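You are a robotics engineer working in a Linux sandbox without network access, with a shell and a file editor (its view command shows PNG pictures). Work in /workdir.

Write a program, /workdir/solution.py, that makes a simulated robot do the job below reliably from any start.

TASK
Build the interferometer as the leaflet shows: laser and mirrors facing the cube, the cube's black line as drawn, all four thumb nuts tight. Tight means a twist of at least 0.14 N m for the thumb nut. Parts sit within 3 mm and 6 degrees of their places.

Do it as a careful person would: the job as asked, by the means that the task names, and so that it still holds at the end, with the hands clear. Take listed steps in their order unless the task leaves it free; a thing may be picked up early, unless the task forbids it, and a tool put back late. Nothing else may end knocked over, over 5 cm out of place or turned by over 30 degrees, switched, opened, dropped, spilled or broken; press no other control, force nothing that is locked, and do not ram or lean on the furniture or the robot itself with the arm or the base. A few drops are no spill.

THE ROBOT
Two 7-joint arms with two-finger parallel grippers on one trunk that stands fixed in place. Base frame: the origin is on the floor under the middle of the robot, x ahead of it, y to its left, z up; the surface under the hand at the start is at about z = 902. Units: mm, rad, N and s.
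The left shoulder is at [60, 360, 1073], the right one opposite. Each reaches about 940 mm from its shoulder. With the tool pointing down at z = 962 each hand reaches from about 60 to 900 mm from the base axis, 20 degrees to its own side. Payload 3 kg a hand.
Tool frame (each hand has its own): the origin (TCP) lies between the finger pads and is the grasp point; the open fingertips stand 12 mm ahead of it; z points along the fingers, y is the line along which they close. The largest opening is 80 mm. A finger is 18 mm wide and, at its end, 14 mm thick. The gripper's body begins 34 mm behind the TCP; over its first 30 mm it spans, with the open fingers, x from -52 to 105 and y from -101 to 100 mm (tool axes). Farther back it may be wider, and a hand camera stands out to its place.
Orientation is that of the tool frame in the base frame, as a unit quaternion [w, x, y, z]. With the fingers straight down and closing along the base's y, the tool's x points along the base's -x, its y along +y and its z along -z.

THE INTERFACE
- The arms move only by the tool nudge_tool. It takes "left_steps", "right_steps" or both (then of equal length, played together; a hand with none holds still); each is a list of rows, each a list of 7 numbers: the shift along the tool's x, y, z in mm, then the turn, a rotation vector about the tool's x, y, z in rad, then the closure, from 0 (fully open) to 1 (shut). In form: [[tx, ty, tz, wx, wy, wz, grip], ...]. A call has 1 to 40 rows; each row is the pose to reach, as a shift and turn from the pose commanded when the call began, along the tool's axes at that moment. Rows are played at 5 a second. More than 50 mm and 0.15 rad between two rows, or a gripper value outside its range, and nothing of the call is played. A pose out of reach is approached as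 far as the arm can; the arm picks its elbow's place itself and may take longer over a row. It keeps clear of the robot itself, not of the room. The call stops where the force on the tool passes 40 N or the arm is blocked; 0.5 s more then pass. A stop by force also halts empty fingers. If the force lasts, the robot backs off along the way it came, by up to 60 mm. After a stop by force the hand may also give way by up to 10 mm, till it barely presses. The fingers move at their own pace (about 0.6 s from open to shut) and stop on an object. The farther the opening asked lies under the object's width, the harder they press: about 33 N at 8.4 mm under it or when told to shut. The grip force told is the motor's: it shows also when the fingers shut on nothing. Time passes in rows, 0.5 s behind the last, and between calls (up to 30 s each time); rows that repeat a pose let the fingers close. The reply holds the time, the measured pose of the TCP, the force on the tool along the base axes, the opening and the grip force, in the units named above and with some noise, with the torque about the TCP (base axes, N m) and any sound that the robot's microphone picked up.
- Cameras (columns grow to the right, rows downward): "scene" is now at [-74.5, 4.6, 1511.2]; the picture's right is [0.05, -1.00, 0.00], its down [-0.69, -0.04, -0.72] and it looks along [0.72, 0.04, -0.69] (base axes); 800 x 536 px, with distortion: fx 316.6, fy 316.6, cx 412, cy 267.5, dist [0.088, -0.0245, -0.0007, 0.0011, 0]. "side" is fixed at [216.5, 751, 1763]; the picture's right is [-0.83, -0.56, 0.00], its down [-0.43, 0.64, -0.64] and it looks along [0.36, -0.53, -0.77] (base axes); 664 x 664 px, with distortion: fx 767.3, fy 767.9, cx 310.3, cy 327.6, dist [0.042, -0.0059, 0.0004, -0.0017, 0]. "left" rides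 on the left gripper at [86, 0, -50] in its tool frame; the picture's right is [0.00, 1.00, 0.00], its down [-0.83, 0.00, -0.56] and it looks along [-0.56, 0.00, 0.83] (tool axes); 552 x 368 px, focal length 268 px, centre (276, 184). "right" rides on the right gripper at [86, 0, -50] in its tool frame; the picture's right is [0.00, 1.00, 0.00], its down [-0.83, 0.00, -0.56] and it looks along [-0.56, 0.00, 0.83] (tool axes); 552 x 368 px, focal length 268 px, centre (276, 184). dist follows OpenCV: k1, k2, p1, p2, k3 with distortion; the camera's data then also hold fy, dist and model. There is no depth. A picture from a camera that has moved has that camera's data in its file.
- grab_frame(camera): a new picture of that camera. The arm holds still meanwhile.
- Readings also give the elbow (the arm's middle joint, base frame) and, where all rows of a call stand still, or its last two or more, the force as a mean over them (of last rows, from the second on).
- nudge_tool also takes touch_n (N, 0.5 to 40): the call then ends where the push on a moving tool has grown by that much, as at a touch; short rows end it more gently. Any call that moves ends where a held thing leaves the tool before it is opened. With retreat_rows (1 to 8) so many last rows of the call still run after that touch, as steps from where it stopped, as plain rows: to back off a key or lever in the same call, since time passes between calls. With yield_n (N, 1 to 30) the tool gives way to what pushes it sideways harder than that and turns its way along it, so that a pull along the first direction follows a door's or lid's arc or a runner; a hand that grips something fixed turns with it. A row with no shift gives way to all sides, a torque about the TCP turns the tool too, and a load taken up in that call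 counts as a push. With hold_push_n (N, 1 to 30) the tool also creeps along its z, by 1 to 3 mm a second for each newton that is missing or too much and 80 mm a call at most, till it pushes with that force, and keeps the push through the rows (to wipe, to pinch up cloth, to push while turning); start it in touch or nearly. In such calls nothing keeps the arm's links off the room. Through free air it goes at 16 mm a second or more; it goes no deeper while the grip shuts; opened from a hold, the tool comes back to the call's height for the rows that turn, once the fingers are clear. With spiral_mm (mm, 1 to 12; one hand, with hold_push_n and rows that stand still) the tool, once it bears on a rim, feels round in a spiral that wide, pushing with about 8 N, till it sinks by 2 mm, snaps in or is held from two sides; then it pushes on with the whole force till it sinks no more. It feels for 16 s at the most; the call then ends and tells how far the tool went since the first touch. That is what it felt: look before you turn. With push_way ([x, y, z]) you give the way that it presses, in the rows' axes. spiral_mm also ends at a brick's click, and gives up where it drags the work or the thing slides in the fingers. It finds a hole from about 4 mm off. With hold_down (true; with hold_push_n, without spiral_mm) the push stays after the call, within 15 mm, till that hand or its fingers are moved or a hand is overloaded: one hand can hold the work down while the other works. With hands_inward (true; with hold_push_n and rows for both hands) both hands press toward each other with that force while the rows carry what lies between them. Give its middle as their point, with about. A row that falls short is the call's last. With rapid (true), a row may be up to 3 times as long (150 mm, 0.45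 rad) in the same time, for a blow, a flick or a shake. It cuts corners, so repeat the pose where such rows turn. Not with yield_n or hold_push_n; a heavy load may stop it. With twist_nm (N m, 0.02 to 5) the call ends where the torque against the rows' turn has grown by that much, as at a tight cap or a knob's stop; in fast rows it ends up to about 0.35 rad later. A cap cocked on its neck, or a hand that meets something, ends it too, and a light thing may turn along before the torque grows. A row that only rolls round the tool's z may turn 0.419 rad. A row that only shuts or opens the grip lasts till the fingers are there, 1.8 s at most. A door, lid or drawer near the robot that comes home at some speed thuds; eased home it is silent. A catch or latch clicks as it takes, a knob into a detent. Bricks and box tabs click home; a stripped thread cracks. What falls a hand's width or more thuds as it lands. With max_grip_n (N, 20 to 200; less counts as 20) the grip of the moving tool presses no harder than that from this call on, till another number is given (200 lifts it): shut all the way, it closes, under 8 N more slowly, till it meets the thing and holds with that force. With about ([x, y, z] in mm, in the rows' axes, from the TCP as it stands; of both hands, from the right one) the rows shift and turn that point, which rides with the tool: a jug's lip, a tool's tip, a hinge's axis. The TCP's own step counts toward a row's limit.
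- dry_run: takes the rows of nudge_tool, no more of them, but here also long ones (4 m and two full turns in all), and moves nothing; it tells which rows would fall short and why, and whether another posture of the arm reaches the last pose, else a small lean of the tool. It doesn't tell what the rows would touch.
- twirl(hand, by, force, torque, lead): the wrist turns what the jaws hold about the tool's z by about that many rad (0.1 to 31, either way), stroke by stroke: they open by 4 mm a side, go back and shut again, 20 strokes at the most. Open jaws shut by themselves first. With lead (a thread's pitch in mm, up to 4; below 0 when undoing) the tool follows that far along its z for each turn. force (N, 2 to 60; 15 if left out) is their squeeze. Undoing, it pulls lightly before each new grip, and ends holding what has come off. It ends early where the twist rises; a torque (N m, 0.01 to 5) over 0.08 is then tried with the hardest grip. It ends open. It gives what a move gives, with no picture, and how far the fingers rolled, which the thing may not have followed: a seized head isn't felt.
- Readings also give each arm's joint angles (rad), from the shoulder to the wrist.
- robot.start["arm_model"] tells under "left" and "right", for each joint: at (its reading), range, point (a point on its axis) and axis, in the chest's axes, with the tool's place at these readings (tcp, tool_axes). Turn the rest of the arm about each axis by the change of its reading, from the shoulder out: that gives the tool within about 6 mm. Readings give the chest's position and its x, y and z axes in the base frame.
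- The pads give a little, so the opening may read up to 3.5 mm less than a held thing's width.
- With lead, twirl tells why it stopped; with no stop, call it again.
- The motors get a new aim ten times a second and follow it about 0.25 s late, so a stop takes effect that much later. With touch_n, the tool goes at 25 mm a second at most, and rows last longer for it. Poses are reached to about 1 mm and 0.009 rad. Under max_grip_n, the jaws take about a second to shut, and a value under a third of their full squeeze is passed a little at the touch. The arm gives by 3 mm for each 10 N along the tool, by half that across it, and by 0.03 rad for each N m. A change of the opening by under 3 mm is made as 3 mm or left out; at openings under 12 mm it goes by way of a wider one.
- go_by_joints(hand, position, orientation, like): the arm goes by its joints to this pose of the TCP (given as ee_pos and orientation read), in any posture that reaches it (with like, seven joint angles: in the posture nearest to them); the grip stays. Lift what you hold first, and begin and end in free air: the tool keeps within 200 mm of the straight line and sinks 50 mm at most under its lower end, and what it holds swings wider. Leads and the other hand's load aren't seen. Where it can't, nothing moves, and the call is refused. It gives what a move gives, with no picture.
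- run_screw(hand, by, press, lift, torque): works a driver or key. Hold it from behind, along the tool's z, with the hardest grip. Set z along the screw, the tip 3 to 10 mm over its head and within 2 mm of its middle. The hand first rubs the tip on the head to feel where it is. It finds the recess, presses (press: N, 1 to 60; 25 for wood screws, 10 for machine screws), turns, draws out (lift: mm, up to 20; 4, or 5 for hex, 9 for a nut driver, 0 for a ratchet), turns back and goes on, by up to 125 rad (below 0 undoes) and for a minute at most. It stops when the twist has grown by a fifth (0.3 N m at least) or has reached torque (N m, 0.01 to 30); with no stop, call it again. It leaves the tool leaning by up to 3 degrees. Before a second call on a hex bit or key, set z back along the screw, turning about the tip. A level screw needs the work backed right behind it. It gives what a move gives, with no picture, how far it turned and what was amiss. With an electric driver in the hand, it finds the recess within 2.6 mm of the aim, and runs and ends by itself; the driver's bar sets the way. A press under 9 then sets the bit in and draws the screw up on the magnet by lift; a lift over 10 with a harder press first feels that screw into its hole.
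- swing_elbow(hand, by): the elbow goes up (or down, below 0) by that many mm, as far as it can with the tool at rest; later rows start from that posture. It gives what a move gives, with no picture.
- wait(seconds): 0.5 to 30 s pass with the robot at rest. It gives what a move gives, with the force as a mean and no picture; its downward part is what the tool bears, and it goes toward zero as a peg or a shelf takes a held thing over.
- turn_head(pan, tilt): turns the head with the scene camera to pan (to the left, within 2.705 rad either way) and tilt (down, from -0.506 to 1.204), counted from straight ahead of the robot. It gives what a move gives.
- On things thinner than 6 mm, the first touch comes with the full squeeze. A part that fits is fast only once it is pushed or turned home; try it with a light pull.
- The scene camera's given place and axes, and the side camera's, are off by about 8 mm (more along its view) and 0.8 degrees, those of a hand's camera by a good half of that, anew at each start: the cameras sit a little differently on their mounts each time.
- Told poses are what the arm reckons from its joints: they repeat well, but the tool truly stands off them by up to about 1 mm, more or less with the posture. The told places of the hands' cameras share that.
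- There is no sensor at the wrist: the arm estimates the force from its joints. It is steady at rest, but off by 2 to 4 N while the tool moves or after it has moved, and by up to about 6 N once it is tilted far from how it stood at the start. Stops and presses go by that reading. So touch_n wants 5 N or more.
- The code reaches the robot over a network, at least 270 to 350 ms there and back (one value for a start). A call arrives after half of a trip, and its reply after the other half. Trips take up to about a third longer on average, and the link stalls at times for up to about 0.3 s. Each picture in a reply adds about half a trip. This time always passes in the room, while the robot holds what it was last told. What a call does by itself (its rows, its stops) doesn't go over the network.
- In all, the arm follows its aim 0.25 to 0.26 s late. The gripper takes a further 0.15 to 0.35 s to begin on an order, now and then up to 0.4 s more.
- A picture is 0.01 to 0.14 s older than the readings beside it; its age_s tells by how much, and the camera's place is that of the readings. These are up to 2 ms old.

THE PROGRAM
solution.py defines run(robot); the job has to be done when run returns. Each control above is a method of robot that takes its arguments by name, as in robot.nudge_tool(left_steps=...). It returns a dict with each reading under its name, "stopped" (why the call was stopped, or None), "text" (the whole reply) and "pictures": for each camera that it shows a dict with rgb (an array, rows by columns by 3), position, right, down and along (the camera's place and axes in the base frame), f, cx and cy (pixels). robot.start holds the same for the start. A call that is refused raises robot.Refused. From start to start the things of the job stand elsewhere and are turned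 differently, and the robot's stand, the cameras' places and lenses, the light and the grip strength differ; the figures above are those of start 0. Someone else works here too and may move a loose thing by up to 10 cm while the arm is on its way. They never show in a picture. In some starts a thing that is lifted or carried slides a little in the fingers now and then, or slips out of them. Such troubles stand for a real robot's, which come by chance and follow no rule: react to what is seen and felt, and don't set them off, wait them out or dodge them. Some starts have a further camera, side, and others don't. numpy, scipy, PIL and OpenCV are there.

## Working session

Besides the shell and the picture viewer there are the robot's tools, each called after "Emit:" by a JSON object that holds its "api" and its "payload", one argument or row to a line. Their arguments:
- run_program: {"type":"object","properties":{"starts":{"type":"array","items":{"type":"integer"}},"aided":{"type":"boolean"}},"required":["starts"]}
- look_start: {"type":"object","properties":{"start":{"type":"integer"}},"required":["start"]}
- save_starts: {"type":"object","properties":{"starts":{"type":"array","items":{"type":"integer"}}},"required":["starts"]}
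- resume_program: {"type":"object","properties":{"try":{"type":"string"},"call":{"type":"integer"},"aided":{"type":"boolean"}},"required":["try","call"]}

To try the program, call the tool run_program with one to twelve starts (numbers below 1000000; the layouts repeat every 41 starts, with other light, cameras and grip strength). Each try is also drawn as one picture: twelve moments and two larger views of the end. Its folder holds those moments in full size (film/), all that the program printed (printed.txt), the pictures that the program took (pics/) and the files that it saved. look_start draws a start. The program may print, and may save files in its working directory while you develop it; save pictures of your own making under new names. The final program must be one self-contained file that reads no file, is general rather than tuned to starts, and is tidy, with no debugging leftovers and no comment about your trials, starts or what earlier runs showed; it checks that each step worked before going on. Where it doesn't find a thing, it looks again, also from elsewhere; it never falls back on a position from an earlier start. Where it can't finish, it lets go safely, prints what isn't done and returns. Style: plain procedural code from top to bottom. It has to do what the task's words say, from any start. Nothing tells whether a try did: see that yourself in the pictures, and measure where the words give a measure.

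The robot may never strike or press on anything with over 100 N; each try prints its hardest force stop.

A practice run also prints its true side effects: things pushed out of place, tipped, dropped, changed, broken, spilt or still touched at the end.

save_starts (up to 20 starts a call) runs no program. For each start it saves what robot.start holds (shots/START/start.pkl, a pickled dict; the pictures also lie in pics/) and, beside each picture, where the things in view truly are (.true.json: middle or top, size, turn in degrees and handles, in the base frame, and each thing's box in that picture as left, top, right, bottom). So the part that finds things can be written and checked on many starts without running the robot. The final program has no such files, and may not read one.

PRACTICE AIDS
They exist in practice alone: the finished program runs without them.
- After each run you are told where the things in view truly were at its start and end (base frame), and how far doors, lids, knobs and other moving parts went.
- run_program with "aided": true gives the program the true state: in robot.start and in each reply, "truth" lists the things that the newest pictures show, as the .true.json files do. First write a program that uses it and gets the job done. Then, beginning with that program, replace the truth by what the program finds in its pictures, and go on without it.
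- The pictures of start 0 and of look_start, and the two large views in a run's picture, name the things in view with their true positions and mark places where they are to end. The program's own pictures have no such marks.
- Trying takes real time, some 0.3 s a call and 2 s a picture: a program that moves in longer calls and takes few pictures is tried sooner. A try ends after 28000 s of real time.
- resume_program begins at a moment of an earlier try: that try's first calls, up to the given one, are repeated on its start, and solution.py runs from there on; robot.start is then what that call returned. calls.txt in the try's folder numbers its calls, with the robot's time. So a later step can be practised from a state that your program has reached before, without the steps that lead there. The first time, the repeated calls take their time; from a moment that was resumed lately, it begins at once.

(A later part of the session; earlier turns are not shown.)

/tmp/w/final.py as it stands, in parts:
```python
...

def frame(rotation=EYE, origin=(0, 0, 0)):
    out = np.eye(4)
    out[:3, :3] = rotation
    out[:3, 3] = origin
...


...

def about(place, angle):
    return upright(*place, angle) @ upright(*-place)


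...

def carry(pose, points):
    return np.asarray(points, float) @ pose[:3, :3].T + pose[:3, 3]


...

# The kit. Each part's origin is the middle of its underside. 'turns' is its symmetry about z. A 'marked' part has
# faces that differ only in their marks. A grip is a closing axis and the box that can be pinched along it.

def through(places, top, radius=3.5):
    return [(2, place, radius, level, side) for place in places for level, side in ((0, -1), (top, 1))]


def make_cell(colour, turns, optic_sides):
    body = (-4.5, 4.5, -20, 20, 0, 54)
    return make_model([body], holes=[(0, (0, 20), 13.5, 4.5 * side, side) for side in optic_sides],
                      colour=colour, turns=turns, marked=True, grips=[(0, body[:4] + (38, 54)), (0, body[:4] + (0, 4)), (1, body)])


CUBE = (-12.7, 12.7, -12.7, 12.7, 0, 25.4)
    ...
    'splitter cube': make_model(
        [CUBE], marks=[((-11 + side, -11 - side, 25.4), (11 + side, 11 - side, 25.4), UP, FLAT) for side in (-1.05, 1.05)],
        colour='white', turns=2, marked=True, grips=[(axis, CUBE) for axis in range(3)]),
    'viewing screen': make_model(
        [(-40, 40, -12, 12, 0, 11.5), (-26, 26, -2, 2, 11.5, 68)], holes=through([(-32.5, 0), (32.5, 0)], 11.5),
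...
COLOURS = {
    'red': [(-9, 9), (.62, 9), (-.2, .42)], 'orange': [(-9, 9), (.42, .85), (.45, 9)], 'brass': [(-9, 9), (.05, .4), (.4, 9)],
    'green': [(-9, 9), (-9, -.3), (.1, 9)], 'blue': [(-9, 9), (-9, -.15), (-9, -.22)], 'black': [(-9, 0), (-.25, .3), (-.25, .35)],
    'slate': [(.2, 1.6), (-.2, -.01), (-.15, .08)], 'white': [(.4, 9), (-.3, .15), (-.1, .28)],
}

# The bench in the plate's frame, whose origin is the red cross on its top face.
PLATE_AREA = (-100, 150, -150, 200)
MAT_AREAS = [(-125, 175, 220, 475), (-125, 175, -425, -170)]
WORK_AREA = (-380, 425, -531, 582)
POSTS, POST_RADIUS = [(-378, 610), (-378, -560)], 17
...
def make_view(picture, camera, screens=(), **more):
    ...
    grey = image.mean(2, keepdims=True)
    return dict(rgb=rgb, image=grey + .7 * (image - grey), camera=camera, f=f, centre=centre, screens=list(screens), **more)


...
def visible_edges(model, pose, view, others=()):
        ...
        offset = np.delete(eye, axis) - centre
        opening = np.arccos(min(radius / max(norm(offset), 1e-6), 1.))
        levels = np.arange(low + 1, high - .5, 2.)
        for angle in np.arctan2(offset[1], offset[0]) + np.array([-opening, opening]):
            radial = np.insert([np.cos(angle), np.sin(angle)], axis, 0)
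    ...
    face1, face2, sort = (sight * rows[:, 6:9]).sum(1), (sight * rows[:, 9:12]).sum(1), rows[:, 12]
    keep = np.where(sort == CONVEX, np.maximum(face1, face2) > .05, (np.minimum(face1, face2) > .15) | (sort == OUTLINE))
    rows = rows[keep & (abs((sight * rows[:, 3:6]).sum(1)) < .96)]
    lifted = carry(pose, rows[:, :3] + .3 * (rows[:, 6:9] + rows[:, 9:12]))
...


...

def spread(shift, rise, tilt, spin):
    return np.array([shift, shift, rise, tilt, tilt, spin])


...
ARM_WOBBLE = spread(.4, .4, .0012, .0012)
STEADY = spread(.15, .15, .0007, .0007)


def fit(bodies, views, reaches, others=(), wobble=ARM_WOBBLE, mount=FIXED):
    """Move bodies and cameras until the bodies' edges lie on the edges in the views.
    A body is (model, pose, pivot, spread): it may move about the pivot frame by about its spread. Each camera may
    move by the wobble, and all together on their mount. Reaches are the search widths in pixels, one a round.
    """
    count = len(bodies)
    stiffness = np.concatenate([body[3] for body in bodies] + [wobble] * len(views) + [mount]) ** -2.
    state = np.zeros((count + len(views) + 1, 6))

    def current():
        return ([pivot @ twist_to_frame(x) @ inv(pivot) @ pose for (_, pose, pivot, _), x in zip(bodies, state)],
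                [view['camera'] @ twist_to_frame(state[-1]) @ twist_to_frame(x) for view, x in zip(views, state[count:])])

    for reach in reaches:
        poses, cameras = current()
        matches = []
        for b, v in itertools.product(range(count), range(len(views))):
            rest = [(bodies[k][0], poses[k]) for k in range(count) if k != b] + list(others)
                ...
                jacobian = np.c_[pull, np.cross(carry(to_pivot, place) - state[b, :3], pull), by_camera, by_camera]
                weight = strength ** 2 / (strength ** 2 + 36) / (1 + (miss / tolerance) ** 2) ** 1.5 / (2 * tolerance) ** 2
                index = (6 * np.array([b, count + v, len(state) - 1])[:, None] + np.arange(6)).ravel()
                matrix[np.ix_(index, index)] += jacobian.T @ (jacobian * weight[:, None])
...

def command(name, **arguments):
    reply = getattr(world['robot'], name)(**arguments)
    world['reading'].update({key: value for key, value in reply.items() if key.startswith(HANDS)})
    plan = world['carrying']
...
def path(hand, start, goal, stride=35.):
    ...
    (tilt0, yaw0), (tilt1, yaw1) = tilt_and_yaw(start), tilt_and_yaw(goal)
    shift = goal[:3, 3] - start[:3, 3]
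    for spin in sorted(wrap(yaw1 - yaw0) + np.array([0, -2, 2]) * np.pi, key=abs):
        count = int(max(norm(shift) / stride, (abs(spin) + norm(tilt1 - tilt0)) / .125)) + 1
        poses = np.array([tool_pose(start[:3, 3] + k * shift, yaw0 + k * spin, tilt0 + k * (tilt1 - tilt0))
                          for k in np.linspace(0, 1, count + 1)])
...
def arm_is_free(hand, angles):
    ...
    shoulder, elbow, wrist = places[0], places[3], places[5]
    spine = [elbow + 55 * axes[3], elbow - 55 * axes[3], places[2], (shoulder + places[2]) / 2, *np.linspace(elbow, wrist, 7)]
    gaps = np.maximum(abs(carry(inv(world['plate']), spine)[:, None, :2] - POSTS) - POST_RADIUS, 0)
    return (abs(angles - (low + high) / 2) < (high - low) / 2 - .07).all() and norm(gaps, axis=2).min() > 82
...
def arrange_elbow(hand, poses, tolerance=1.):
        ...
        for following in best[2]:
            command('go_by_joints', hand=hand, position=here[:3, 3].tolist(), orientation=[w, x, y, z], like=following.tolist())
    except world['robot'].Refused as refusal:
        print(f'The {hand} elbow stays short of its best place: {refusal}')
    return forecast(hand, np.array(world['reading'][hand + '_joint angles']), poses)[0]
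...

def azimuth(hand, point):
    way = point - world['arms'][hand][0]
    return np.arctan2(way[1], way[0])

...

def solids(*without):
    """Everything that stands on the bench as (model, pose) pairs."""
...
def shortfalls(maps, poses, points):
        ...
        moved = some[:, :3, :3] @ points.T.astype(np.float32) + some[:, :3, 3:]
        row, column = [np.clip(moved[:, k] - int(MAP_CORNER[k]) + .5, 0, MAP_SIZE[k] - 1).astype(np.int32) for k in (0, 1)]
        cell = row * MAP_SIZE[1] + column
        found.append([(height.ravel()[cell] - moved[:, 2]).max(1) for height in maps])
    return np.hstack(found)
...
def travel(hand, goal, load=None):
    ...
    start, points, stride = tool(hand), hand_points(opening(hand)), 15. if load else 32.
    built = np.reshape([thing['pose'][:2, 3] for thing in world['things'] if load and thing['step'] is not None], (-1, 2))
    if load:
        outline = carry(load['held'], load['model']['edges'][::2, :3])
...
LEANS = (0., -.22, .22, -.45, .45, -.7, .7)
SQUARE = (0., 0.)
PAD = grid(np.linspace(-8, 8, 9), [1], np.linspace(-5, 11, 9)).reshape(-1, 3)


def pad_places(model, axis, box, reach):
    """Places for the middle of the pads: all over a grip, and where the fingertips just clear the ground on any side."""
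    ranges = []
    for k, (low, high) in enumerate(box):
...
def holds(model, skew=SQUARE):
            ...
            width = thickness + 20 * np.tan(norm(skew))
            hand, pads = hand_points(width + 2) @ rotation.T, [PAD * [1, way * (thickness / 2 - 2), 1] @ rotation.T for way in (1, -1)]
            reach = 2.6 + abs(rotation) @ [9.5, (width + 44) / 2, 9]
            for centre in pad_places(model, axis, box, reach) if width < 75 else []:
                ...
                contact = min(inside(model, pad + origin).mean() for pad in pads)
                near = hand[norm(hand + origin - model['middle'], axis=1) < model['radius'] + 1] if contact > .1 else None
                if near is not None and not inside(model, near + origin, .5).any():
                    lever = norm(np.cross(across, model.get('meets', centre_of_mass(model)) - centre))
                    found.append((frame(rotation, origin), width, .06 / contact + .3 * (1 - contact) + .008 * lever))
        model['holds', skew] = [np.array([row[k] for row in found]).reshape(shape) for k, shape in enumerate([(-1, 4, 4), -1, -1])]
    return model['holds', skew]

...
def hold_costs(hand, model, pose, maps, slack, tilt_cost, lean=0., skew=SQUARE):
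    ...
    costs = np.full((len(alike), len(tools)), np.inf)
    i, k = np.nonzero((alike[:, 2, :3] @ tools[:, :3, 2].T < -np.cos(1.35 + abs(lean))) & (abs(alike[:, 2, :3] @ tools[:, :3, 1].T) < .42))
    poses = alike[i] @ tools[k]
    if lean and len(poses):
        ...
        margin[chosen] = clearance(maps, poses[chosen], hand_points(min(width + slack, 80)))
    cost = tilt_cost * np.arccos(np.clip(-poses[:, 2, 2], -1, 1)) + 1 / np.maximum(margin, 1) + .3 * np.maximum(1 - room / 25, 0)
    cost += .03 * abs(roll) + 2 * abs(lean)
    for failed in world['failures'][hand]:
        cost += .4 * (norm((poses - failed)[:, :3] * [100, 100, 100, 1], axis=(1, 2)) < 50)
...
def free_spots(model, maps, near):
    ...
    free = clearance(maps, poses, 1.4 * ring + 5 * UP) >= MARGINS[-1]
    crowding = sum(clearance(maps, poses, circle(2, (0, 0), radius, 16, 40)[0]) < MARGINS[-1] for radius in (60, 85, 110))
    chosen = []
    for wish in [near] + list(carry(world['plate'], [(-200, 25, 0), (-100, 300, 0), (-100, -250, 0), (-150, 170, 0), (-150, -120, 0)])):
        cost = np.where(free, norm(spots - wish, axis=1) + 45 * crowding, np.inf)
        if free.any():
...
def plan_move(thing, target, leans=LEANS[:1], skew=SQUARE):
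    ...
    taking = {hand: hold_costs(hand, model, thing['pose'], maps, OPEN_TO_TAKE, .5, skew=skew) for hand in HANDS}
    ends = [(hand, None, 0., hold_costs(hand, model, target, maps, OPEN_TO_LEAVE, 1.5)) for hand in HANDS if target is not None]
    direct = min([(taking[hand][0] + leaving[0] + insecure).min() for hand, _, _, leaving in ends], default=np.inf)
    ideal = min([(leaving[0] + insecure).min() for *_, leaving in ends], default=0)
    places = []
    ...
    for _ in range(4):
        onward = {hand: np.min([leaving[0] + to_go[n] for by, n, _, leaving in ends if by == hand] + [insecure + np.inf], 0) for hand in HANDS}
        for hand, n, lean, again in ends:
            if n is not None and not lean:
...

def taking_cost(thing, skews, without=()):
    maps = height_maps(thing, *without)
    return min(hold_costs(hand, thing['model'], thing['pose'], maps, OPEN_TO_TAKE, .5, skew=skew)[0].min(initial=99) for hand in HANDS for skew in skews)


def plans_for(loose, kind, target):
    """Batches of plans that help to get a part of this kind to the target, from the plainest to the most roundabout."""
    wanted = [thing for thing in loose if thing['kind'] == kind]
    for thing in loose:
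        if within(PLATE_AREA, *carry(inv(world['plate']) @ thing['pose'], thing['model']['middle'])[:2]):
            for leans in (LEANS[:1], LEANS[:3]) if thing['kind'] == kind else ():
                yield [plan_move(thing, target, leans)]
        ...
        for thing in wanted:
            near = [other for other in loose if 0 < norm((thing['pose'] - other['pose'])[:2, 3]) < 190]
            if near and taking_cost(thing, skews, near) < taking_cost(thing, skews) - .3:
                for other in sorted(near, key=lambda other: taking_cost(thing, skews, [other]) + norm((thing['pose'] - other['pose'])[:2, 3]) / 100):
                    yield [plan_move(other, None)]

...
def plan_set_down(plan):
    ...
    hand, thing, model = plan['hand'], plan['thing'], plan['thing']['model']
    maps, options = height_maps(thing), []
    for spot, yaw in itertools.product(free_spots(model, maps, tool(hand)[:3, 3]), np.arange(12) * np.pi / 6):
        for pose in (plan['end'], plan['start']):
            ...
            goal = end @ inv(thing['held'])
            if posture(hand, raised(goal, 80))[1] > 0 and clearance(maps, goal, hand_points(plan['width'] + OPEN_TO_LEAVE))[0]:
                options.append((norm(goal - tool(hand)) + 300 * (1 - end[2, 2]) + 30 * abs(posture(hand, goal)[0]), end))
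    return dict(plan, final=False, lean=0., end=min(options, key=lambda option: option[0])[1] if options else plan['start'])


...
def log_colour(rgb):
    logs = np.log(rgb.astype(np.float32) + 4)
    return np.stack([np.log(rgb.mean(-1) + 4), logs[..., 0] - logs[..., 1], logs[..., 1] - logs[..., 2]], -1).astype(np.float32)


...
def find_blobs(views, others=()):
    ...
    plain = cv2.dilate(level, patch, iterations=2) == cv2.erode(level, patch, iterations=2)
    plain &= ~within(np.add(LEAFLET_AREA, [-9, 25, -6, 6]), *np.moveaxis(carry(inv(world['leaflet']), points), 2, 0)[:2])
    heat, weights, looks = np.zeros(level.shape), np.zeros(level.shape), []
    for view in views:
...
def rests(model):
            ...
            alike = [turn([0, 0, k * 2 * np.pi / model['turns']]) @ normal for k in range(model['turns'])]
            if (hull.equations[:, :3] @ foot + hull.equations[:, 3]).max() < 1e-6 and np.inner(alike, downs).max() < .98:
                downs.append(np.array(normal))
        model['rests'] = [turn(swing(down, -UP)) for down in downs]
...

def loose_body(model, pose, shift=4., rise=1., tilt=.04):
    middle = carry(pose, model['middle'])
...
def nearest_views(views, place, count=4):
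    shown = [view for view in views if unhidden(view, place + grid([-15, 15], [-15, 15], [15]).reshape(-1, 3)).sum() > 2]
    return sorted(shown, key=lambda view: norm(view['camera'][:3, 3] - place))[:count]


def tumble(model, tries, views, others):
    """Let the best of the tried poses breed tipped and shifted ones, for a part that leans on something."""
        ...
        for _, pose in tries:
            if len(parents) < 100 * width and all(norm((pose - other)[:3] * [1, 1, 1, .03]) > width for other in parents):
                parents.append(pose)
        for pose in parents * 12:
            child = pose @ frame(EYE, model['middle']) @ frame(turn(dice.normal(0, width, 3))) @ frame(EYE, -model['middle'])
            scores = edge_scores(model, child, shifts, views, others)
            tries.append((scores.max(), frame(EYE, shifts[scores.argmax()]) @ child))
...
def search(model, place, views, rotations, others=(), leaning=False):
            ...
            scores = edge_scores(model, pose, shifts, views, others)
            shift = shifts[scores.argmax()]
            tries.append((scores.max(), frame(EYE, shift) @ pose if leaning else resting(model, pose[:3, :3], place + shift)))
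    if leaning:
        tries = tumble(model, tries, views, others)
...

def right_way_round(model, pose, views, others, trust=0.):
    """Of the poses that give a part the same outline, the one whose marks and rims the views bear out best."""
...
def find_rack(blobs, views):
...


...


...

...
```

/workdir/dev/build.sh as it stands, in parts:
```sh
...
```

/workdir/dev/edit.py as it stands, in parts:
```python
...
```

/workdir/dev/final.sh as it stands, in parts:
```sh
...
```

```bash
cd /tmp/w; cp -r /workdir/src /tmp/w/src_pre_tidy; cp /workdir/dev/core.py /tmp/w/core_pre_tidy.py; cat > e2.py <<'E'
import sys; sys.path.insert(0,'/workdir/dev')
from edit import *
# p1
sub('p1','''def frame(rotation=EYE, origin=(0, 0, 0)):
''','''def frame(rotation=EYE, origin=(0, 0, 0)):
    """A pose as a 4 x 4 matrix."""
''')
sub('p1','''def about(place, angle):
''','''def about(place, angle):
    """The turn about the vertical line through a place."""
''')
sub('p1','''def carry(pose, points):
''','''def carry(pose, points):
    """Points given in a pose's frame, expressed in the frame that the pose is given in."""
''')
# p2
sub('p2','''    return make_model([body], holes=[(0, (0, 20), 13.5, 4.5 * side, side) for side in optic_sides],
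                      colour=colour, turns=turns, marked=True, grips=[(0, body[:4] + (38, 54)), (0, body[:4] + (0, 4)), (1, body)])
''','''    return make_model([body], holes=[(0, (0, 20), 13.5, 4.5 * side, side) for side in optic_sides],
                      colour=colour, turns=turns, marked=True,
                      grips=[(0, body[:4] + (38, 54)), (0, body[:4] + (0, 4)), (1, body)])
''')
sub('p2','''        [CUBE], marks=[((-11 + side, -11 - side, 25.4), (11 + side, 11 - side, 25.4), UP, FLAT) for side in (-1.05, 1.05)],
''','''        [CUBE],
        marks=[((-11 + side, -11 - side, 25.4), (11 + side, 11 - side, 25.4), UP, FLAT) for side in (-1.05, 1.05)],
''')
sub('p2','''    'red': [(-9, 9), (.62, 9), (-.2, .42)], 'orange': [(-9, 9), (.42, .85), (.45, 9)], 'brass': [(-9, 9), (.05, .4), (.4, 9)],
    'green': [(-9, 9), (-9, -.3), (.1, 9)], 'blue': [(-9, 9), (-9, -.15), (-9, -.22)], 'black': [(-9, 0), (-.25, .3), (-.25, .35)],
    'slate': [(.2, 1.6), (-.2, -.01), (-.15, .08)], 'white': [(.4, 9), (-.3, .15), (-.1, .28)],
''','''    'red': [(-9, 9), (.62, 9), (-.2, .42)],
    'orange': [(-9, 9), (.42, .85), (.45, 9)],
    'brass': [(-9, 9), (.05, .4), (.4, 9)],
    'green': [(-9, 9), (-9, -.3), (.1, 9)],
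    'blue': [(-9, 9), (-9, -.15), (-9, -.22)],
    'black': [(-9, 0), (-.25, .3), (-.25, .35)],
    'slate': [(.2, 1.6), (-.2, -.01), (-.15, .08)],
    'white': [(.4, 9), (-.3, .15), (-.1, .28)],
''')
sub('p2','''# The kit. Each part's origin is the middle of its underside. 'turns' is its symmetry about z. A 'marked' part has
# faces that differ only in their marks. A grip is a closing axis and the box that can be pinched along it.

def through(places, top, radius=3.5):
''','''# The kit. Each part's origin is the middle of its underside. 'turns' is its symmetry about z. A 'marked' part has
# faces that differ only in their marks. 'meets' is where a part first meets its seat, and 'thread' how far a nut
# is screwed down. A grip is a closing axis and the box that can be pinched along it.

def through(places, top, radius=3.5):
    """Both rims of upright holes through a part."""
''')
# p3
sub('p3','''    return dict(rgb=rgb, image=grey + .7 * (image - grey), camera=camera, f=f, centre=centre, screens=list(screens), **more)
''','''    image = grey + .7 * (image - grey)
    return dict(rgb=rgb, image=image, camera=camera, f=f, centre=centre, screens=list(screens), **more)
''')
sub('p3','''        opening = np.arccos(min(radius / max(norm(offset), 1e-6), 1.))
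''','''        half_arc = np.arccos(min(radius / max(norm(offset), 1e-6), 1.))
''')
sub('p3','np.array([-opening, opening])','np.array([-half_arc, half_arc])')
sub('p3','''    keep = np.where(sort == CONVEX, np.maximum(face1, face2) > .05, (np.minimum(face1, face2) > .15) | (sort == OUTLINE))
    rows = rows[keep & (abs''','''    facing = np.where(sort == CONVEX, np.maximum(face1, face2) > .05, np.minimum(face1, face2) > .15)
    rows = rows[(facing | (sort == OUTLINE)) & (abs''')
sub('p3','''def spread(shift, rise, tilt, spin):
    return np.array([shift, shift, rise, tilt, tilt, spin])
''','''def spread(slide, rise, tilt, spin):
    """How far a fit may move a pose along and about each of its axes."""
    return np.array([slide, slide, rise, tilt, tilt, spin])
''')
sub('p3','''    def current():
        return ([pivot @ twist_to_frame(x) @ inv(pivot) @ pose for (_, pose, pivot, _), x in zip(bodies, state)],
                [view['camera'] @ twist_to_frame(state[-1]) @ twist_to_frame(x) for view, x in zip(views, state[count:])])

    for reach in reaches:
        poses, cameras = current()
        matches = []
''','''    poses, cameras = moved_by(state, bodies, views)
    for reach in reaches:
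        matches = []
''')
sub('p3','''    state = np.zeros((count + len(views) + 1, 6))

''','''    state = np.zeros((count + len(views) + 1, 6))
''')
sub('p3','''            poses, cameras = current()
    return dict(poses=poses, cameras=cameras, mount=twist_to_frame(state[-1]), seen=seen, support=matched / np.maximum(seen, 20))
''','''            poses, cameras = moved_by(state, bodies, views)
    support = matched / np.maximum(seen, 20)
    return dict(poses=poses, cameras=cameras, mount=twist_to_frame(state[-1]), seen=seen, support=support)
''')
sub('p3','''def fit(bodies, views''','''def moved_by(state, bodies, views):
    """Poses of bodies and cameras after the twists in a fit's state: one a body, one a view and one for the mount."""
    moves = [twist_to_frame(twist) for twist in state]
    return ([pivot @ move @ inv(pivot) @ pose for (_, pose, pivot, _), move in zip(bodies, moves)],
            [view['camera'] @ moves[-1] @ move for view, move in zip(views, moves[len(bodies):])])


def fit(bodies, views''')
sub('p3','''    move by the wobble, and all together on their mount. Reaches are the search widths in pixels, one a round.
''','''    move by the wobble, and all together on their mount. Reaches are the search widths in pixels, one a round.
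    The result tells for each body how many edge samples were seen, and the share of them that match (its support).
''')
sub('p3','''                weight = strength ** 2 / (strength ** 2 + 36) / (1 + (miss / tolerance) ** 2) ** 1.5 / (2 * tolerance) ** 2
''','''                clarity = strength ** 2 / (strength ** 2 + 36)
                weight = clarity / (1 + (miss / tolerance) ** 2) ** 1.5 / (2 * tolerance) ** 2
''')
# p4
sub('p4','''def command(name, **arguments):
''','''def command(name, **arguments):
    """Call one of the robot's controls, keep its readings, and notice if a carried thing is gone."""
''')
sub('p4','''    shift = goal[:3, 3] - start[:3, 3]
''','''    way = goal[:3, 3] - start[:3, 3]
''')
sub('p4','norm(shift) / stride','norm(way) / stride')
sub('p4','start[:3, 3] + k * shift','start[:3, 3] + k * way')
sub('p4','''    spine = [elbow + 55 * axes[3], elbow - 55 * axes[3], places[2], (shoulder + places[2]) / 2, *np.linspace(elbow, wrist, 7)]
''','''    spine = [(shoulder + places[2]) / 2, places[2], elbow + 55 * axes[3], elbow - 55 * axes[3]]
    spine += list(np.linspace(elbow, wrist, 7))
''')
sub('p4','''            command('go_by_joints', hand=hand, position=here[:3, 3].tolist(), orientation=[w, x, y, z], like=following.tolist())
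''','''            command('go_by_joints', hand=hand, position=here[:3, 3].tolist(), orientation=[w, x, y, z],
                    like=following.tolist())
''')
sub('p4','''def azimuth(hand, point):
''','''def azimuth(hand, point):
    """The direction from an arm's shoulder to a point."""
''')
# p5
sub('p5','''        row, column = [np.clip(moved[:, k] - int(MAP_CORNER[k]) + .5, 0, MAP_SIZE[k] - 1).astype(np.int32) for k in (0, 1)]
''','''        row, column = [np.clip(moved[:, k] - int(MAP_CORNER[k]) + .5, 0, MAP_SIZE[k] - 1).astype(np.int32)
                       for k in (0, 1)]
''')
sub('p5','''    built = np.reshape([thing['pose'][:2, 3] for thing in world['things'] if load and thing['step'] is not None], (-1, 2))
''','''    built = np.reshape([thing['pose'][:2, 3] for thing in built_parts() if load], (-1, 2))
''')
sub('p5','''def solids(*without):''','''def built_parts():
    return [thing for thing in world['things'] if thing['step'] is not None]


def solids(*without):''')
# p6
sub('p6','''    """Places for the middle of the pads: all over a grip, and where the fingertips just clear the ground on any side."""
''','''    """Places for the pads' middle: all over a grip, and where the fingertips just clear the ground on any side."""
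''')
sub('p6','''            hand, pads = hand_points(width + 2) @ rotation.T, [PAD * [1, way * (thickness / 2 - 2), 1] @ rotation.T for way in (1, -1)]
''','''            hand = hand_points(width + 2) @ rotation.T
            pads = [PAD * [1, way * (thickness / 2 - 2), 1] @ rotation.T for way in (1, -1)]
''')
sub('p6','''                near = hand[norm(hand + origin - model['middle'], axis=1) < model['radius'] + 1] if contact > .1 else None
                if near is not None and not inside(model, near + origin, .5).any():
''','''                if contact <= .1:
                    continue
                near = hand[norm(hand + origin - model['middle'], axis=1) < model['radius'] + 1]
                if not inside(model, near + origin, .5).any():
''')
sub('p6','''        model['holds', skew] = [np.array([row[k] for row in found]).reshape(shape) for k, shape in enumerate([(-1, 4, 4), -1, -1])]
''','''        tools, widths, insecure = [np.array([row[k] for row in found]) for k in range(3)]
        model['holds', skew] = tools.reshape(-1, 4, 4), widths, insecure
''')
sub('p6','''    i, k = np.nonzero((alike[:, 2, :3] @ tools[:, :3, 2].T < -np.cos(1.35 + abs(lean))) & (abs(alike[:, 2, :3] @ tools[:, :3, 1].T) < .42))
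''','''    from_above = alike[:, 2, :3] @ tools[:, :3, 2].T < -np.cos(1.35 + abs(lean))
    closing_level = abs(alike[:, 2, :3] @ tools[:, :3, 1].T) < .42
    i, k = np.nonzero(from_above & closing_level)
''')
sub('p6','''    cost = tilt_cost * np.arccos(np.clip(-poses[:, 2, 2], -1, 1)) + 1 / np.maximum(margin, 1) + .3 * np.maximum(1 - room / 25, 0)
    cost += .03 * abs(roll) + 2 * abs(lean)
''','''    cost = tilt_cost * np.arccos(np.clip(-poses[:, 2, 2], -1, 1)) + 1 / np.maximum(margin, 1)
    cost += .3 * np.maximum(1 - room / 25, 0) + .03 * abs(roll) + 2 * abs(lean)
''')
sub('p6','''    crowding = sum(clearance(maps, poses, circle(2, (0, 0), radius, 16, 40)[0]) < MARGINS[-1] for radius in (60, 85, 110))
''','''    crowding = sum(clearance(maps, poses, circle(2, (0, 0), radius, 16, 40)[0]) < MARGINS[-1]
                   for radius in (60, 85, 110))
''')
sub('p6','''    for wish in [near] + list(carry(world['plate'], [(-200, 25, 0), (-100, 300, 0), (-100, -250, 0), (-150, 170, 0), (-150, -120, 0)])):
''','''    for wish in [near, *carry(world['plate'], HANDY_PLACES)]:
''')
sub('p6','''SQUARE = (0., 0.)
''','''SQUARE = (0., 0.)
HANDY_PLACES = [(-200, 25, 0), (-100, 300, 0), (-100, -250, 0), (-150, 170, 0), (-150, -120, 0)]
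''')
sub('p6','''    ends = [(hand, None, 0., hold_costs(hand, model, target, maps, OPEN_TO_LEAVE, 1.5)) for hand in HANDS if target is not None]
''','''    ends = [(hand, None, 0., hold_costs(hand, model, target, maps, OPEN_TO_LEAVE, 1.5))
            for hand in HANDS if target is not None]
''')
sub('p6','''        onward = {hand: np.min([leaving[0] + to_go[n] for by, n, _, leaving in ends if by == hand] + [insecure + np.inf], 0) for hand in HANDS}
''','''        onward = dict.fromkeys(HANDS, np.inf)
        for hand, n, _, leaving in ends:
            onward[hand] = np.minimum(onward[hand], leaving[0] + to_go[n])
''')
swap('p6','taking_cost','''
def taking_cost(thing, skews, without=()):
    """The cost of the best way to take a thing, were some other things not there."""
    maps = height_maps(thing, *without)
    return min(hold_costs(hand, thing['model'], thing['pose'], maps, OPEN_TO_TAKE, .5, skew=skew)[0].min(initial=99)
               for hand in HANDS for skew in skews)


def distance_between(thing, other):
    return norm((thing['pose'] - other['pose'])[:2, 3])
''')
sub('p6','''    """Batches of plans that help to get a part of this kind to the target, from the plainest to the most roundabout."""
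''','''    """Batches of plans that help to get a part of this kind to the target, the plainest first."""
''')
sub('p6','''            near = [other for other in loose if 0 < norm((thing['pose'] - other['pose'])[:2, 3]) < 190]
''','''            near = [other for other in loose if 0 < distance_between(thing, other) < 190]
''')
sub('p6','''                for other in sorted(near, key=lambda other: taking_cost(thing, skews, [other]) + norm((thing['pose'] - other['pose'])[:2, 3]) / 100):
''','''                near.sort(key=lambda other: taking_cost(thing, skews, [other]) + distance_between(thing, other) / 100)
                for other in near:
''')
sub('p6','''            if posture(hand, raised(goal, 80))[1] > 0 and clearance(maps, goal, hand_points(plan['width'] + OPEN_TO_LEAVE))[0]:
                options.append((norm(goal - tool(hand)) + 300 * (1 - end[2, 2]) + 30 * abs(posture(hand, goal)[0]), end))
    return dict(plan, final=False, lean=0., end=min(options, key=lambda option: option[0])[1] if options else plan['start'])
''','''            if posture(hand, raised(goal, 80))[1] > 0 and clearance(maps, goal, points)[0]:
                cost = norm(goal - tool(hand)) + 300 * (1 - end[2, 2]) + 30 * abs(posture(hand, goal)[0])
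                options.append((cost, end))
    end = min(options, key=lambda option: option[0])[1] if options else plan['start']
    return dict(plan, final=False, lean=0., end=end)
''')
sub('p6','''    maps, options = height_maps(thing), []
''','''    maps, points, options = height_maps(thing), hand_points(plan['width'] + OPEN_TO_LEAVE), []
''')
# p7
sub('p7','''    return np.stack([np.log(rgb.mean(-1) + 4), logs[..., 0] - logs[..., 1], logs[..., 1] - logs[..., 2]], -1).astype(np.float32)
''','''    channels = [np.log(rgb.mean(-1) + 4), logs[..., 0] - logs[..., 1], logs[..., 1] - logs[..., 2]]
    return np.stack(channels, -1).astype(np.float32)
''')
sub('p7','''    plain &= ~within(np.add(LEAFLET_AREA, [-9, 25, -6, 6]), *np.moveaxis(carry(inv(world['leaflet']), points), 2, 0)[:2])
''','''    by_leaflet = carry(inv(world['leaflet']), points)
    plain &= ~within(np.add(LEAFLET_AREA, [-9, 25, -6, 6]), by_leaflet[..., 0], by_leaflet[..., 1])
''')
sub('p7','''            if (hull.equations[:, :3] @ foot + hull.equations[:, 3]).max() < 1e-6 and np.inner(alike, downs).max() < .98:
''','''            stable = (hull.equations[:, :3] @ foot + hull.equations[:, 3]).max() < 1e-6
            if stable and np.inner(alike, downs).max() < .98:
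''')
swap('p7','loose_body','''
def loose_body(model, pose, slide=4., rise=1., tilt=.04):
    """A body for a fit that may slide, rise and tilt about the point under its middle."""
    middle = carry(pose, model['middle'])
    pivot = upright(middle[0], middle[1], carry(pose, model['corners'])[:, 2].min())
    return model, pose, pivot, spread(slide, rise, tilt, .15)
''')
sub('p7','''    shown = [view for view in views if unhidden(view, place + grid([-15, 15], [-15, 15], [15]).reshape(-1, 3)).sum() > 2]
''','''    corners = place + grid([-15, 15], [-15, 15], [15]).reshape(-1, 3)
    shown = [view for view in views if unhidden(view, corners).sum() > 2]
''')
sub('p7','''            if len(parents) < 100 * width and all(norm((pose - other)[:3] * [1, 1, 1, .03]) > width for other in parents):
                parents.append(pose)
''','''            if len(parents) >= 100 * width:
                break
            if all(norm((pose - other)[:3] * [1, 1, 1, .03]) > width for other in parents):
                parents.append(pose)
''')
sub('p7','''            child = pose @ frame(EYE, model['middle']) @ frame(turn(dice.normal(0, width, 3))) @ frame(EYE, -model['middle'])
''','''            child = pose @ about_middle(model, turn(dice.normal(0, width, 3)))
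''')
sub('p7','''def tumble(''','''def about_middle(model, rotation):
    return frame(rotation, model['middle'] - rotation @ model['middle'])


def tumble(''')
sub('p7','''            shift = shifts[scores.argmax()]
            tries.append((scores.max(), frame(EYE, shift) @ pose if leaning else resting(model, pose[:3, :3], place + shift)))
''','''            offset = shifts[scores.argmax()]
            pose = frame(EYE, offset) @ pose if leaning else resting(model, pose[:3, :3], place + offset)
            tries.append((scores.max(), pose))
''')
swap('p7','right_way_round','''
def mark_evidence(model, pose, view, others):
    """How much a view speaks for (above 0) or against a part's marks and rims being where this pose has them."""
    rows = visible_edges(model, pose, view, others)
    rows = rows[rows[:, 12] == FLAT]
    if not len(rows):
        return 0.
    pixel, normal = edge_pixels(rows, inv(view['camera']) @ pose, view)
    offset, strength = match_edges(view, pixel, normal, rows[:, 12] == LINE, 2)
    return (strength ** 2 / (strength ** 2 + 36) * (abs(offset) < 1.2) - .35).sum()


def right_way_round(model, pose, views, others, trust=0.):
    """Of the poses that give a part the same outline, the one whose marks and rims the views bear out best."""
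    options = []
    for rotation in Rotation.create_group('O').as_matrix() if model.get('marked') else [EYE]:
        flip = about_middle(model, rotation)
        if norm(carry(flip, model['corners'])[:, None] - model['corners'], axis=2).min(1).max() < 1.5:
            evidence = sum(mark_evidence(model, pose @ flip, view, others) for view in views)
            options.append((evidence + .1 * (pose @ flip)[2, 2] + trust * np.allclose(rotation, EYE), pose @ flip))
    if len(options) > 1: note('  ways', trust, np.array(sorted(o[0] for o in options)).round()[-4:], [round(o[0]) for o in options if np.allclose(o[1], pose)], model['colour'])  # DEV
    return max(options, key=lambda option: option[0])[1]
''')
sub('p7','''    filled = make_model([RACK_BOX] + [(cell['slot'] - 4.5, cell['slot'] + 4.5, -20, 20, 20, 58) for cell in cells], spacing=3.)
    options = []
''','''    tops = [(cell['slot'] - 4.5, cell['slot'] + 4.5, -20, 20, 20, 58) for cell in cells]
    filled, options = make_model([RACK_BOX] + tops, spacing=3.), []
''')
sub('p7','''    """Give up a thing's pose. If it is a cell in the rack, the rack and the other cells in it have to be found anew too."""
''','''    """Give up a thing's pose. With a cell in the rack, the rack and the other cells in it are given up too."""
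''')
sub('p7','''        other.update({'pose': None, 'held': None, 'step': None, 'sought': False, 'last place': np.r_[place[:2], world['plate'][2, 3]]})
''','''        other.update(pose=None, held=None, step=None, sought=False)
        other['last place'] = np.r_[place[:2], world['plate'][2, 3]]
''')
sub('p7','''            result = fit([loose_body(model, pose, 2.)], nearest_views(views, carry(pose, model['middle']) + 20 * UP), (3, 2), surroundings(thing))
''','''            near = nearest_views(views, carry(pose, model['middle']) + 20 * UP)
            result = fit([loose_body(model, pose, 2.)], near, (3, 2), surroundings(thing))
''')
sub('p7','''                result = fit([loose_body(model, raised(seat, height), 2., 3., tilt)], aligned, (6, 4, 3, 2), surroundings(), STEADY)
                share = colour_share(model, result['poses'][0], aligned, surroundings())
                guesses.append((result['support'][0] * min(.4 + share, 1) - .3 * tilt, result['poses'][0], aligned, in_rack))
''','''                body = loose_body(model, raised(seat, height), 2., 3., tilt)
                result = fit([body], aligned, (6, 4, 3, 2), surroundings(), STEADY)
                pose = result['poses'][0]
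                score = result['support'][0] * min(.4 + colour_share(model, pose, aligned, surroundings()), 1)
                guesses.append((score - .3 * tilt, pose, aligned, in_rack))
''')
sub('p7','''    """Find the missing things that are standing, lying or leaning at the blobs. Returns the doubtful guesses, best first."""
''','''    """Find missing things that are standing, lying or leaning at the blobs. Returns the doubtful guesses."""
''')
sub('p7','''                score, pose = search(model, place, near, [EYE] if manner == 'standing' else rests(model), surroundings(), manner == 'leaning')
                if score:
                    guesses.append(dict(score=score + min(.15 * (strength - 1.5), .05), kind=kind, pose=pose, views=near, blob=blob))
''','''                rotations = [EYE] if manner == 'standing' else rests(model)
                score, pose = search(model, place, near, rotations, surroundings(), manner == 'leaning')
                if score:
                    score += min(.15 * (strength - 1.5), .05)
                    guesses.append(dict(score=score, kind=kind, pose=pose, views=near, blob=blob))
''')
sub('p7','''    promise = [max([guess['score'] for guess in doubtful if guess['blob'] is blob], default=0) + .1 * blob[0] for blob in blobs]
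    blobs = [blobs[k] for k in np.argsort(promise)[:-4:-1] if blobs[k][0] > .8] + [(1.3, place, dict.fromkeys(COLOURS, 1.))]
    return doubtful + examine(blobs, views, 'leaning')
''','''    promise = [max([guess['score'] for guess in doubtful if guess['blob'] is blob], default=0) + .1 * blob[0]
               for blob in blobs]
    blobs = [blobs[k] for k in np.argsort(promise)[:-4:-1] if blobs[k][0] > .8]
    return doubtful + examine(blobs + [(1.3, place, dict.fromkeys(COLOURS, 1.))], views, 'leaning')
''')
# p8
sub('p8','''                  'chest': frame(np.transpose(start['chest axes']), start['chest position']), 'closure': dict.fromkeys(HANDS, 0.),
                  'plate': IN_FRONT, 'leaflet': IN_FRONT @ BEHIND_PLATE, 'rack': None, 'things': [],
                  'plan': None, 'carrying': None, 'failures': {hand: [] for hand in HANDS}})
''','''                  'chest': frame(np.transpose(start['chest axes']), start['chest position']),
                  'closure': dict.fromkeys(HANDS, 0.), 'failures': {hand: [] for hand in HANDS},
                  'plate': IN_FRONT, 'leaflet': IN_FRONT @ BEHIND_PLATE, 'rack': None, 'things': [],
                  'plan': None, 'carrying': None})
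''')
sub('p8','''        world['things'].append({'kind': kind, 'model': MODELS[kind], 'slot': slot, 'in rack': slot is not None, 'tight': False})
        forget(world['things'][-1], world['plate'][:3, 3])
''','''        thing = {'kind': kind, 'model': MODELS[kind], 'slot': slot, 'in rack': slot is not None, 'tight': False}
        world['things'].append(thing)
        forget(thing, world['plate'][:3, 3])
''')
sub('p8','''        close = [view for distance, yaw in ((240, -1.2), (240, 1.2), (330, 0)) for view in look(hand, place, distance, yaw)]
''','''        close = look(hand, place, 240, -1.2) + look(hand, place, 240, 1.2) + look(hand, place, 330)
''')
sub('p8','for attempt in range(15)','for _ in range(15)')
sub('p8','''    """Fit a held thing to a view from its own hand. Returns the share of its edges that match, and its pose in the tool."""
''','''    """Fit a held thing to a view from its hand. Returns the share of its edges that match, and its pose in the tool."""
''')
sub('p8','''    free = clearance(height_maps(), [raised(tool(hand) @ thing['held'], lift) for lift in lifts], thing['model']['edges'][:, :3]) > 0
''','''    lifted = [raised(tool(hand) @ thing['held'], lift) for lift in lifts]
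    free = clearance(height_maps(), lifted, thing['model']['edges'][:, :3]) > 0
''')
sub('p8','''    placed = [thing for thing in world['things'] if thing['step'] is not None]
    bodies = [(PLATE, world['plate'], world['plate'], FIXED)] + [loose_body(thing['model'], thing['pose'], .4, .1, .003) for thing in placed]
    views = [dict(view, screens=view['screens'] + [(thing['model'], view['tool'] @ thing['held']) for thing in load]) for view in views]
''','''    bodies = [(PLATE, world['plate'], world['plate'], FIXED)]
    bodies += [loose_body(thing['model'], thing['pose'], .4, .1, .003) for thing in built_parts()]
    views = [dict(view, screens=view['screens'] + [(thing['model'], view['tool'] @ thing['held']) for thing in load])
             for view in views]
''')
sub('p8','zip(placed, result','zip(built_parts(), result')
sub('p8','''    """Lower the held thing into its place. Returns that place as the arm reckons it, and the gap left under the thing."""
''','''    """Lower the held thing into its place. Returns that place as the arm reckons it, and the gap left under it."""
''')
sub('p8','''        reply = command('nudge_tool', **{hand + '_steps': [[0.] * 6 + [1.]] * 2}, hold_push_n=8., spiral_mm=3., push_way=(-tool(hand)[2, :3]).tolist())
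        note('  SPIRAL', gap, reply['stopped'], reply['text'].split('head pan')[-1][20:], (inv''','''        play(hand, [tool(hand)] * 2, hold_push_n=8., spiral_mm=3., push_way=(-tool(hand)[2, :3]).tolist())
        note('  SPIRAL', gap, world['last']['stopped'], (inv''')
sub('p4','''    world['reading'].update(''','''    world['last'] = reply  # DEV
    world['reading'].update(''')
sub('p8','''    result = fit(bodies + [(PLATE, world['plate'], world['plate'], FIXED)], views, (4, 3, 2, 2), mount=spread(.8, .8, .002, .002))
''','''    bodies.append((PLATE, world['plate'], world['plate'], FIXED))
    result = fit(bodies, views, (4, 3, 2, 2), mount=ON_MOUNT)
''')
sub('p8','wobble=STEADY, mount=spread(.8, .8, .002, .002))','wobble=STEADY, mount=ON_MOUNT)')
sub('p3','''STEADY = spread(.15, .15, .0007, .0007)
''','''STEADY = spread(.15, .15, .0007, .0007)
ON_MOUNT = spread(.8, .8, .002, .002)
''')
sub('p8','shift=.2, rise=3.','slide=.2, rise=3.')
sub('dev_tools',"('robot', 'things', 'reading', 'carrying')","('robot', 'things', 'reading', 'carrying', 'last')")
E
python3 e2.py; cd /workdir; dev/build.sh; dev/final.sh /tmp/w/final.py; python3 dev/lint.py /tmp/w/final.py; awk 'length>120' /tmp/w/final.py; wc /tmp/w/final.py; grep -n "shift=" src/*.py
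```

```text
unused top ['run']
  2000  12913 100261 /tmp/w/final.py
```

```bash
cd /tmp/w; cat > e3.py <<'E'
import sys; sys.path.insert(0,'/workdir/dev')
from edit import *
sub('p8','play(hand, [tool(hand)] * 2, hold_push_n','shift(hand, np.zeros((2, 3)), hold_push_n')
E
python3 e3.py; /workdir/dev/build.sh; cat /workdir/dev/t24.py; head -20 /workdir/dev/data.py
```

```text
"""replay the survey of tries"""
from replay import *
import time
def survey_views(name):
    d,files,ws=open_run(name); load(ws[0]); first=int(ws[0].split('/w')[-1][:4])
    V=[view_of(f) for c,f in sorted(files.items()) if c<=first and 'scene' not in f]
    world['rack']=None; new_things(); return V,int(name.split('start')[1])%41
if __name__=='__main__':
  for name in sys.argv[1:]:
    V,s=survey_views(name); T=true_things(s); t0=time.time()
    examine(find_blobs(V,surroundings()),V,'standing'); out=[]
    for t in world['things']:
        if t['pose'] is None: out.append('MISSING '+t['kind']); continue
        X=t['pose']; m=t['model']
        e=min((norm((X-Y)[:3,3]),abs(np.degrees(wrap(yaw_of(X)-yaw_of(Y),2*np.pi/m['turns'])))) for k,Y,_ in T if k==t['kind'])
        if e[0]>3.5 or (e[1]>3 and m['turns']<9) or X[2,2]<.99: out.append('%s e%.1f %.1f up%.2f'%(t['kind'],*e,X[2,2]))
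    print(name,len(V),round(time.time()-t0),out,flush=True)
import sys; sys.path.insert(0,'/workdir/dev')
from core import *
import pickle, glob
from mont import mont
from truth import truth
np.set_printoptions(precision=2,suppress=True,linewidth=170)
def load(s,verbose=False):
    d=pickle.load(open(sorted(glob.glob(f'/workdir/runs/00[89]_start{s}/data.pkl'))[-1],'rb'))
    world.update(plate=d['guess'],mount=d['mount'],things=[],rack=None)
    V=[]
    for v in d['views']:
        V.append(make_view(dict(rgb=cv2.imdecode(v['png'],1),f=268.,cx=276,cy=184),v['tool']@world['mount'][v['hand']],[(finger_model(80),v['tool'])],hand=v['hand'],tool=v['tool'],tag=v['tag']))
    for h in HANDS:
        m0=world['mount'][h]; cal=[v for v in V if v['hand']==h and v['tag']=='cal']
        if h=='left': world['plate']=guess_plate(cal,world['plate'],48)[1]
        sup=fit_plate(h,cal)
        if verbose: print(s,h,'support %.2f'%sup,frame_to_twist(world['plate'])*[1,1,1,1e3,1e3,1e3],frame_to_twist(inv(m0)@world['mount'][h])*[1,1,1,1e3,1e3,1e3])
    for v in V:
        v['camera']=v['tool']@world['mount'][v['hand']]
    return V,d
```

```bash
cd /tmp/w; cat > /workdir/dev/t33.py <<'E'
"""fingerprint of perception and planning, to compare builds"""
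import sys, importlib.util
if len(sys.argv)>1:
    spec=importlib.util.spec_from_file_location('core',sys.argv[1]); m=importlib.util.module_from_spec(spec); sys.modules['core']=m; spec.loader.exec_module(m)
from t24 import *
for name in ('025_start41','024_start13'):
    V,s=survey_views(name)
    examine(find_blobs(V,surroundings()),V,'standing')
    print([t['pose'] is not None and round(float(t['pose'].sum()),3) for t in world['things']])
    for k in (0,7):
        t=world['things'][k]; place=t['pose'][:3,3].copy(); forget(t,place); review(V,place); search_seats(t,V); d=identify(V,place,150); print(t['pose'] is not None and round(float(t['pose'].sum()),3),len(d))
    t=world['things'][9]; place=t['pose'][:3,3].copy(); forget(t,place); print(search(t['model'],place,nearest_views(V,place),rests(t['model']),surroundings(),True))
for f in sorted(glob.glob('/workdir/runs/025_start41/w*.pkl')):
    number=int(f.split('_')[-1][:-4]); load(f)
    if placed(number): continue
    kind,place,*_=STEPS[number]
    if not any(t['kind']==kind and t['pose'] is not None and t['step'] is None for t in world['things']): continue
    p=plan_step(kind,world['plate']@place); print(number,p['hand'],round(p['cost'],4),round(p['hold'].sum()+p['end'].sum(),3))
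E
mkdir -p a b; (cd a; python3 /workdir/dev/t33.py /tmp/w/core_pre_tidy.py > out.txt 2>&1) & (cd b; python3 /workdir/dev/t33.py > out.txt 2>&1); wait; diff a/out.txt b/out.txt && echo SAME; cat b/out.txt | cut -c1-200
```

```text
Still running in the background as job /tmp/bash_jobs.1000/66341971f10a (pid 8427).
```

```bash
cat /tmp/bash_jobs.1000/66341971f10a/stdout
```

```text
3c3
< 1402.978 23
---
> 1404.439 23
[1156.705, 1003.15, 1357.504, 1056.324, 1253.399, 1199.21, 1493.138, 1402.792, 2109.347, 1856.899, 1691.022, 1193.446, 952.577, False, 1307.588, False]
1156.971 32
1404.439 23
(np.float64(0.8395846420225636), array([[  0.39,  -0.92,  -0.03, 641.73],
       [  0.92,   0.39,   0.01, 311.49],
       [  0.  ,  -0.03,   1.  , 900.76],
       [  0.  ,   0.  ,   0.  ,   1.  ]]))
[1463.361, 1403.226, 1281.256, 1145.392, 1364.738, 1330.553, 1843.652, 1696.533, 2000.409, 2194.344, 1912.253, 1260.968, 1013.049, 1938.895, 1398.924, 1853.713]
1463.361 0
1696.533 0
(np.float64(0.9435288135635337), array([[  0.52,  -0.86,  -0.04, 828.87],
       [  0.86,   0.52,   0.01, 461.06],
       [  0.01,  -0.03,   1.  , 901.6 ],
       [  0.  ,   0.  ,   0.  ,   1.  ]]))
0 right 0.7191 1561.048
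1 left 0.6964 1351.531
2 right 0.5926 1615.39
3 right 0.5838 1359.957
4 right 0.3988 1599.16
5 right 0.4294 1447.42
6 left 2.1167 1456.01
6 right 3.6038 1268.105
6 right 2.2028 1456.01
7 left 0.4387 1509.61
8 left 0.831 1658.108
9 left 0.8164 1690.628
10 left 0.3186 1661.628
11 right 0.7066 1708.759
12 right 0.9612 1671.135
13 left 0.6886 1565.73
14 right 0.4378 1591.194
15 left 0.4304 1427.978
```

```bash
cd /workdir; head -40 runs/025_start41/log.txt | cut -c1-170
```

```text
scene 0.84
plate right 0.97 [584.6 -37.  911.9  -0.    0.   -0.2]
plate left 0.91 [584.7 -37.4 911.9  -0.    0.    0. ]
rack 1.62 [0.62 0.79 0.86]
  ways 0.0 [-13.  -0.   0.  51.] [51] green
  found laser head 0.9 [ 54.7 348.8 -11.8  -1.5  -0.7  67.4]
  found laser riser 0.87 [163.4 492.5 -11.3  -1.8   0.6  99.2]
  found cell mount 0.79 [-182.6 -111.   -12.5    0.4   -0.1 -177.8]
  found prism table 0.87 [-204.   245.2  -12.3    0.6   -0.7  109. ]
  found cell mount 0.94 [ -44.2 -404.8  -11.2    0.7   -0.4 -155.8]
  found clamp bridge 0.79 [-35.1 272.8 -10.1  -0.    0.1 154. ]
  found thumb nut 0.81 [  78.6 -176.9  -10.9    0.3   -1.     3. ]
  found thumb nut 0.88 [ -41.9 -220.5  -11.2   -0.5   -0.5    3.3]
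  found thumb nut 0.84 [-221.  -176.   -13.1   -0.9   -0.8    1.6]
  found thumb nut 0.94 [-216.1 -285.1  -12.7   -1.    -0.9   -5.6]
  ways 0.0 [12. 12. 77. 77.] [77] white
  found splitter cube 0.86 [-175.   127.5  -11.8   -0.5    1.2  -68.2]
  found lens holder 0.69 [-211.5  461.6  -12.7    0.    -0.6   26.5]
  found viewing screen 0.69 [ 41.4 482.1 -11.4  -0.8   2.2  63.7]
0 cell mount right True 0.72 48.0 [-28.75   0.    22.75] tilts [1. 0.]  
  fit 14 0.87 361.0 [-0.7 -0.6  0.2 -0.2  0.1 -0.2]
  fit 15 0.82 607.0 [-0.2 -0.2  0.2 -0.1  0.3 -0. ]
  held 47.9 0.73 220.0 [-0.1  0.2  0.  -0.2  0.4  0.3]
  held 47.9 0.78 220.0 [ 0.2 -0.1 -0.2 -0.2 -0.7 -0. ]
  held 47.9 0.78 220.0 [ 0.  -0.1 -0.1 -0.2 -0.2 -0. ]
  target 17 0.94 403.0 [ 0.27  0.81 -0.22] [ 0.  0.  0.  0. -0. -0.]
   lower stopped in row 23 (right hand): the force on the tool changed by as much as was asked; the commanded pose now lies on the row's line, as far along as the tool go
  gap 1.02 [1.2, 0.8, -0.3]
  fit 18 0.8 340.0 [-0.   0.  -0.1  0.1 -0.1 -0. ]
1 cell mount left True 0.7 48.0 [-28.75   0.    22.75] tilts [0. 0.]  
  fit 19 0.21 320.0 [-1.5  0.2  0.   0.6  1.  -2. ]
TROUBLE (1,): the cell mount is not where it should be 89 [-153.  -110.4   85.4] [ -79.6 -389.8  321.2]
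  review brass 0.93 292.0
  found cell mount 0.87 [-203.8  -55.5  -12.7    0.5   -0.1 -157.6]
1 cell mount left True 0.69 48.0 [-28.75   0.    22.75] tilts [0. 0.]  
  fit 21 0.6 322.0 [ 2.1  0.3 -1.  -0.5 -0.9  0.1]
  fit 22 0.6 469.0 [ 0.1  0.1 -0.   0.2 -0.   0.1]
  held 47.9 0.65 127.0 [-0.1 -0.1  0.1  0.  -0.6 -0.1]
  held 47.9 0.68 127.0 [-0.2 -0.  -0.4 -0.   1.2 -0.1]
  held 47.9 0.71 125.0 [-0.  -0.  -0.  -0.1  0.7 -0. ]
```

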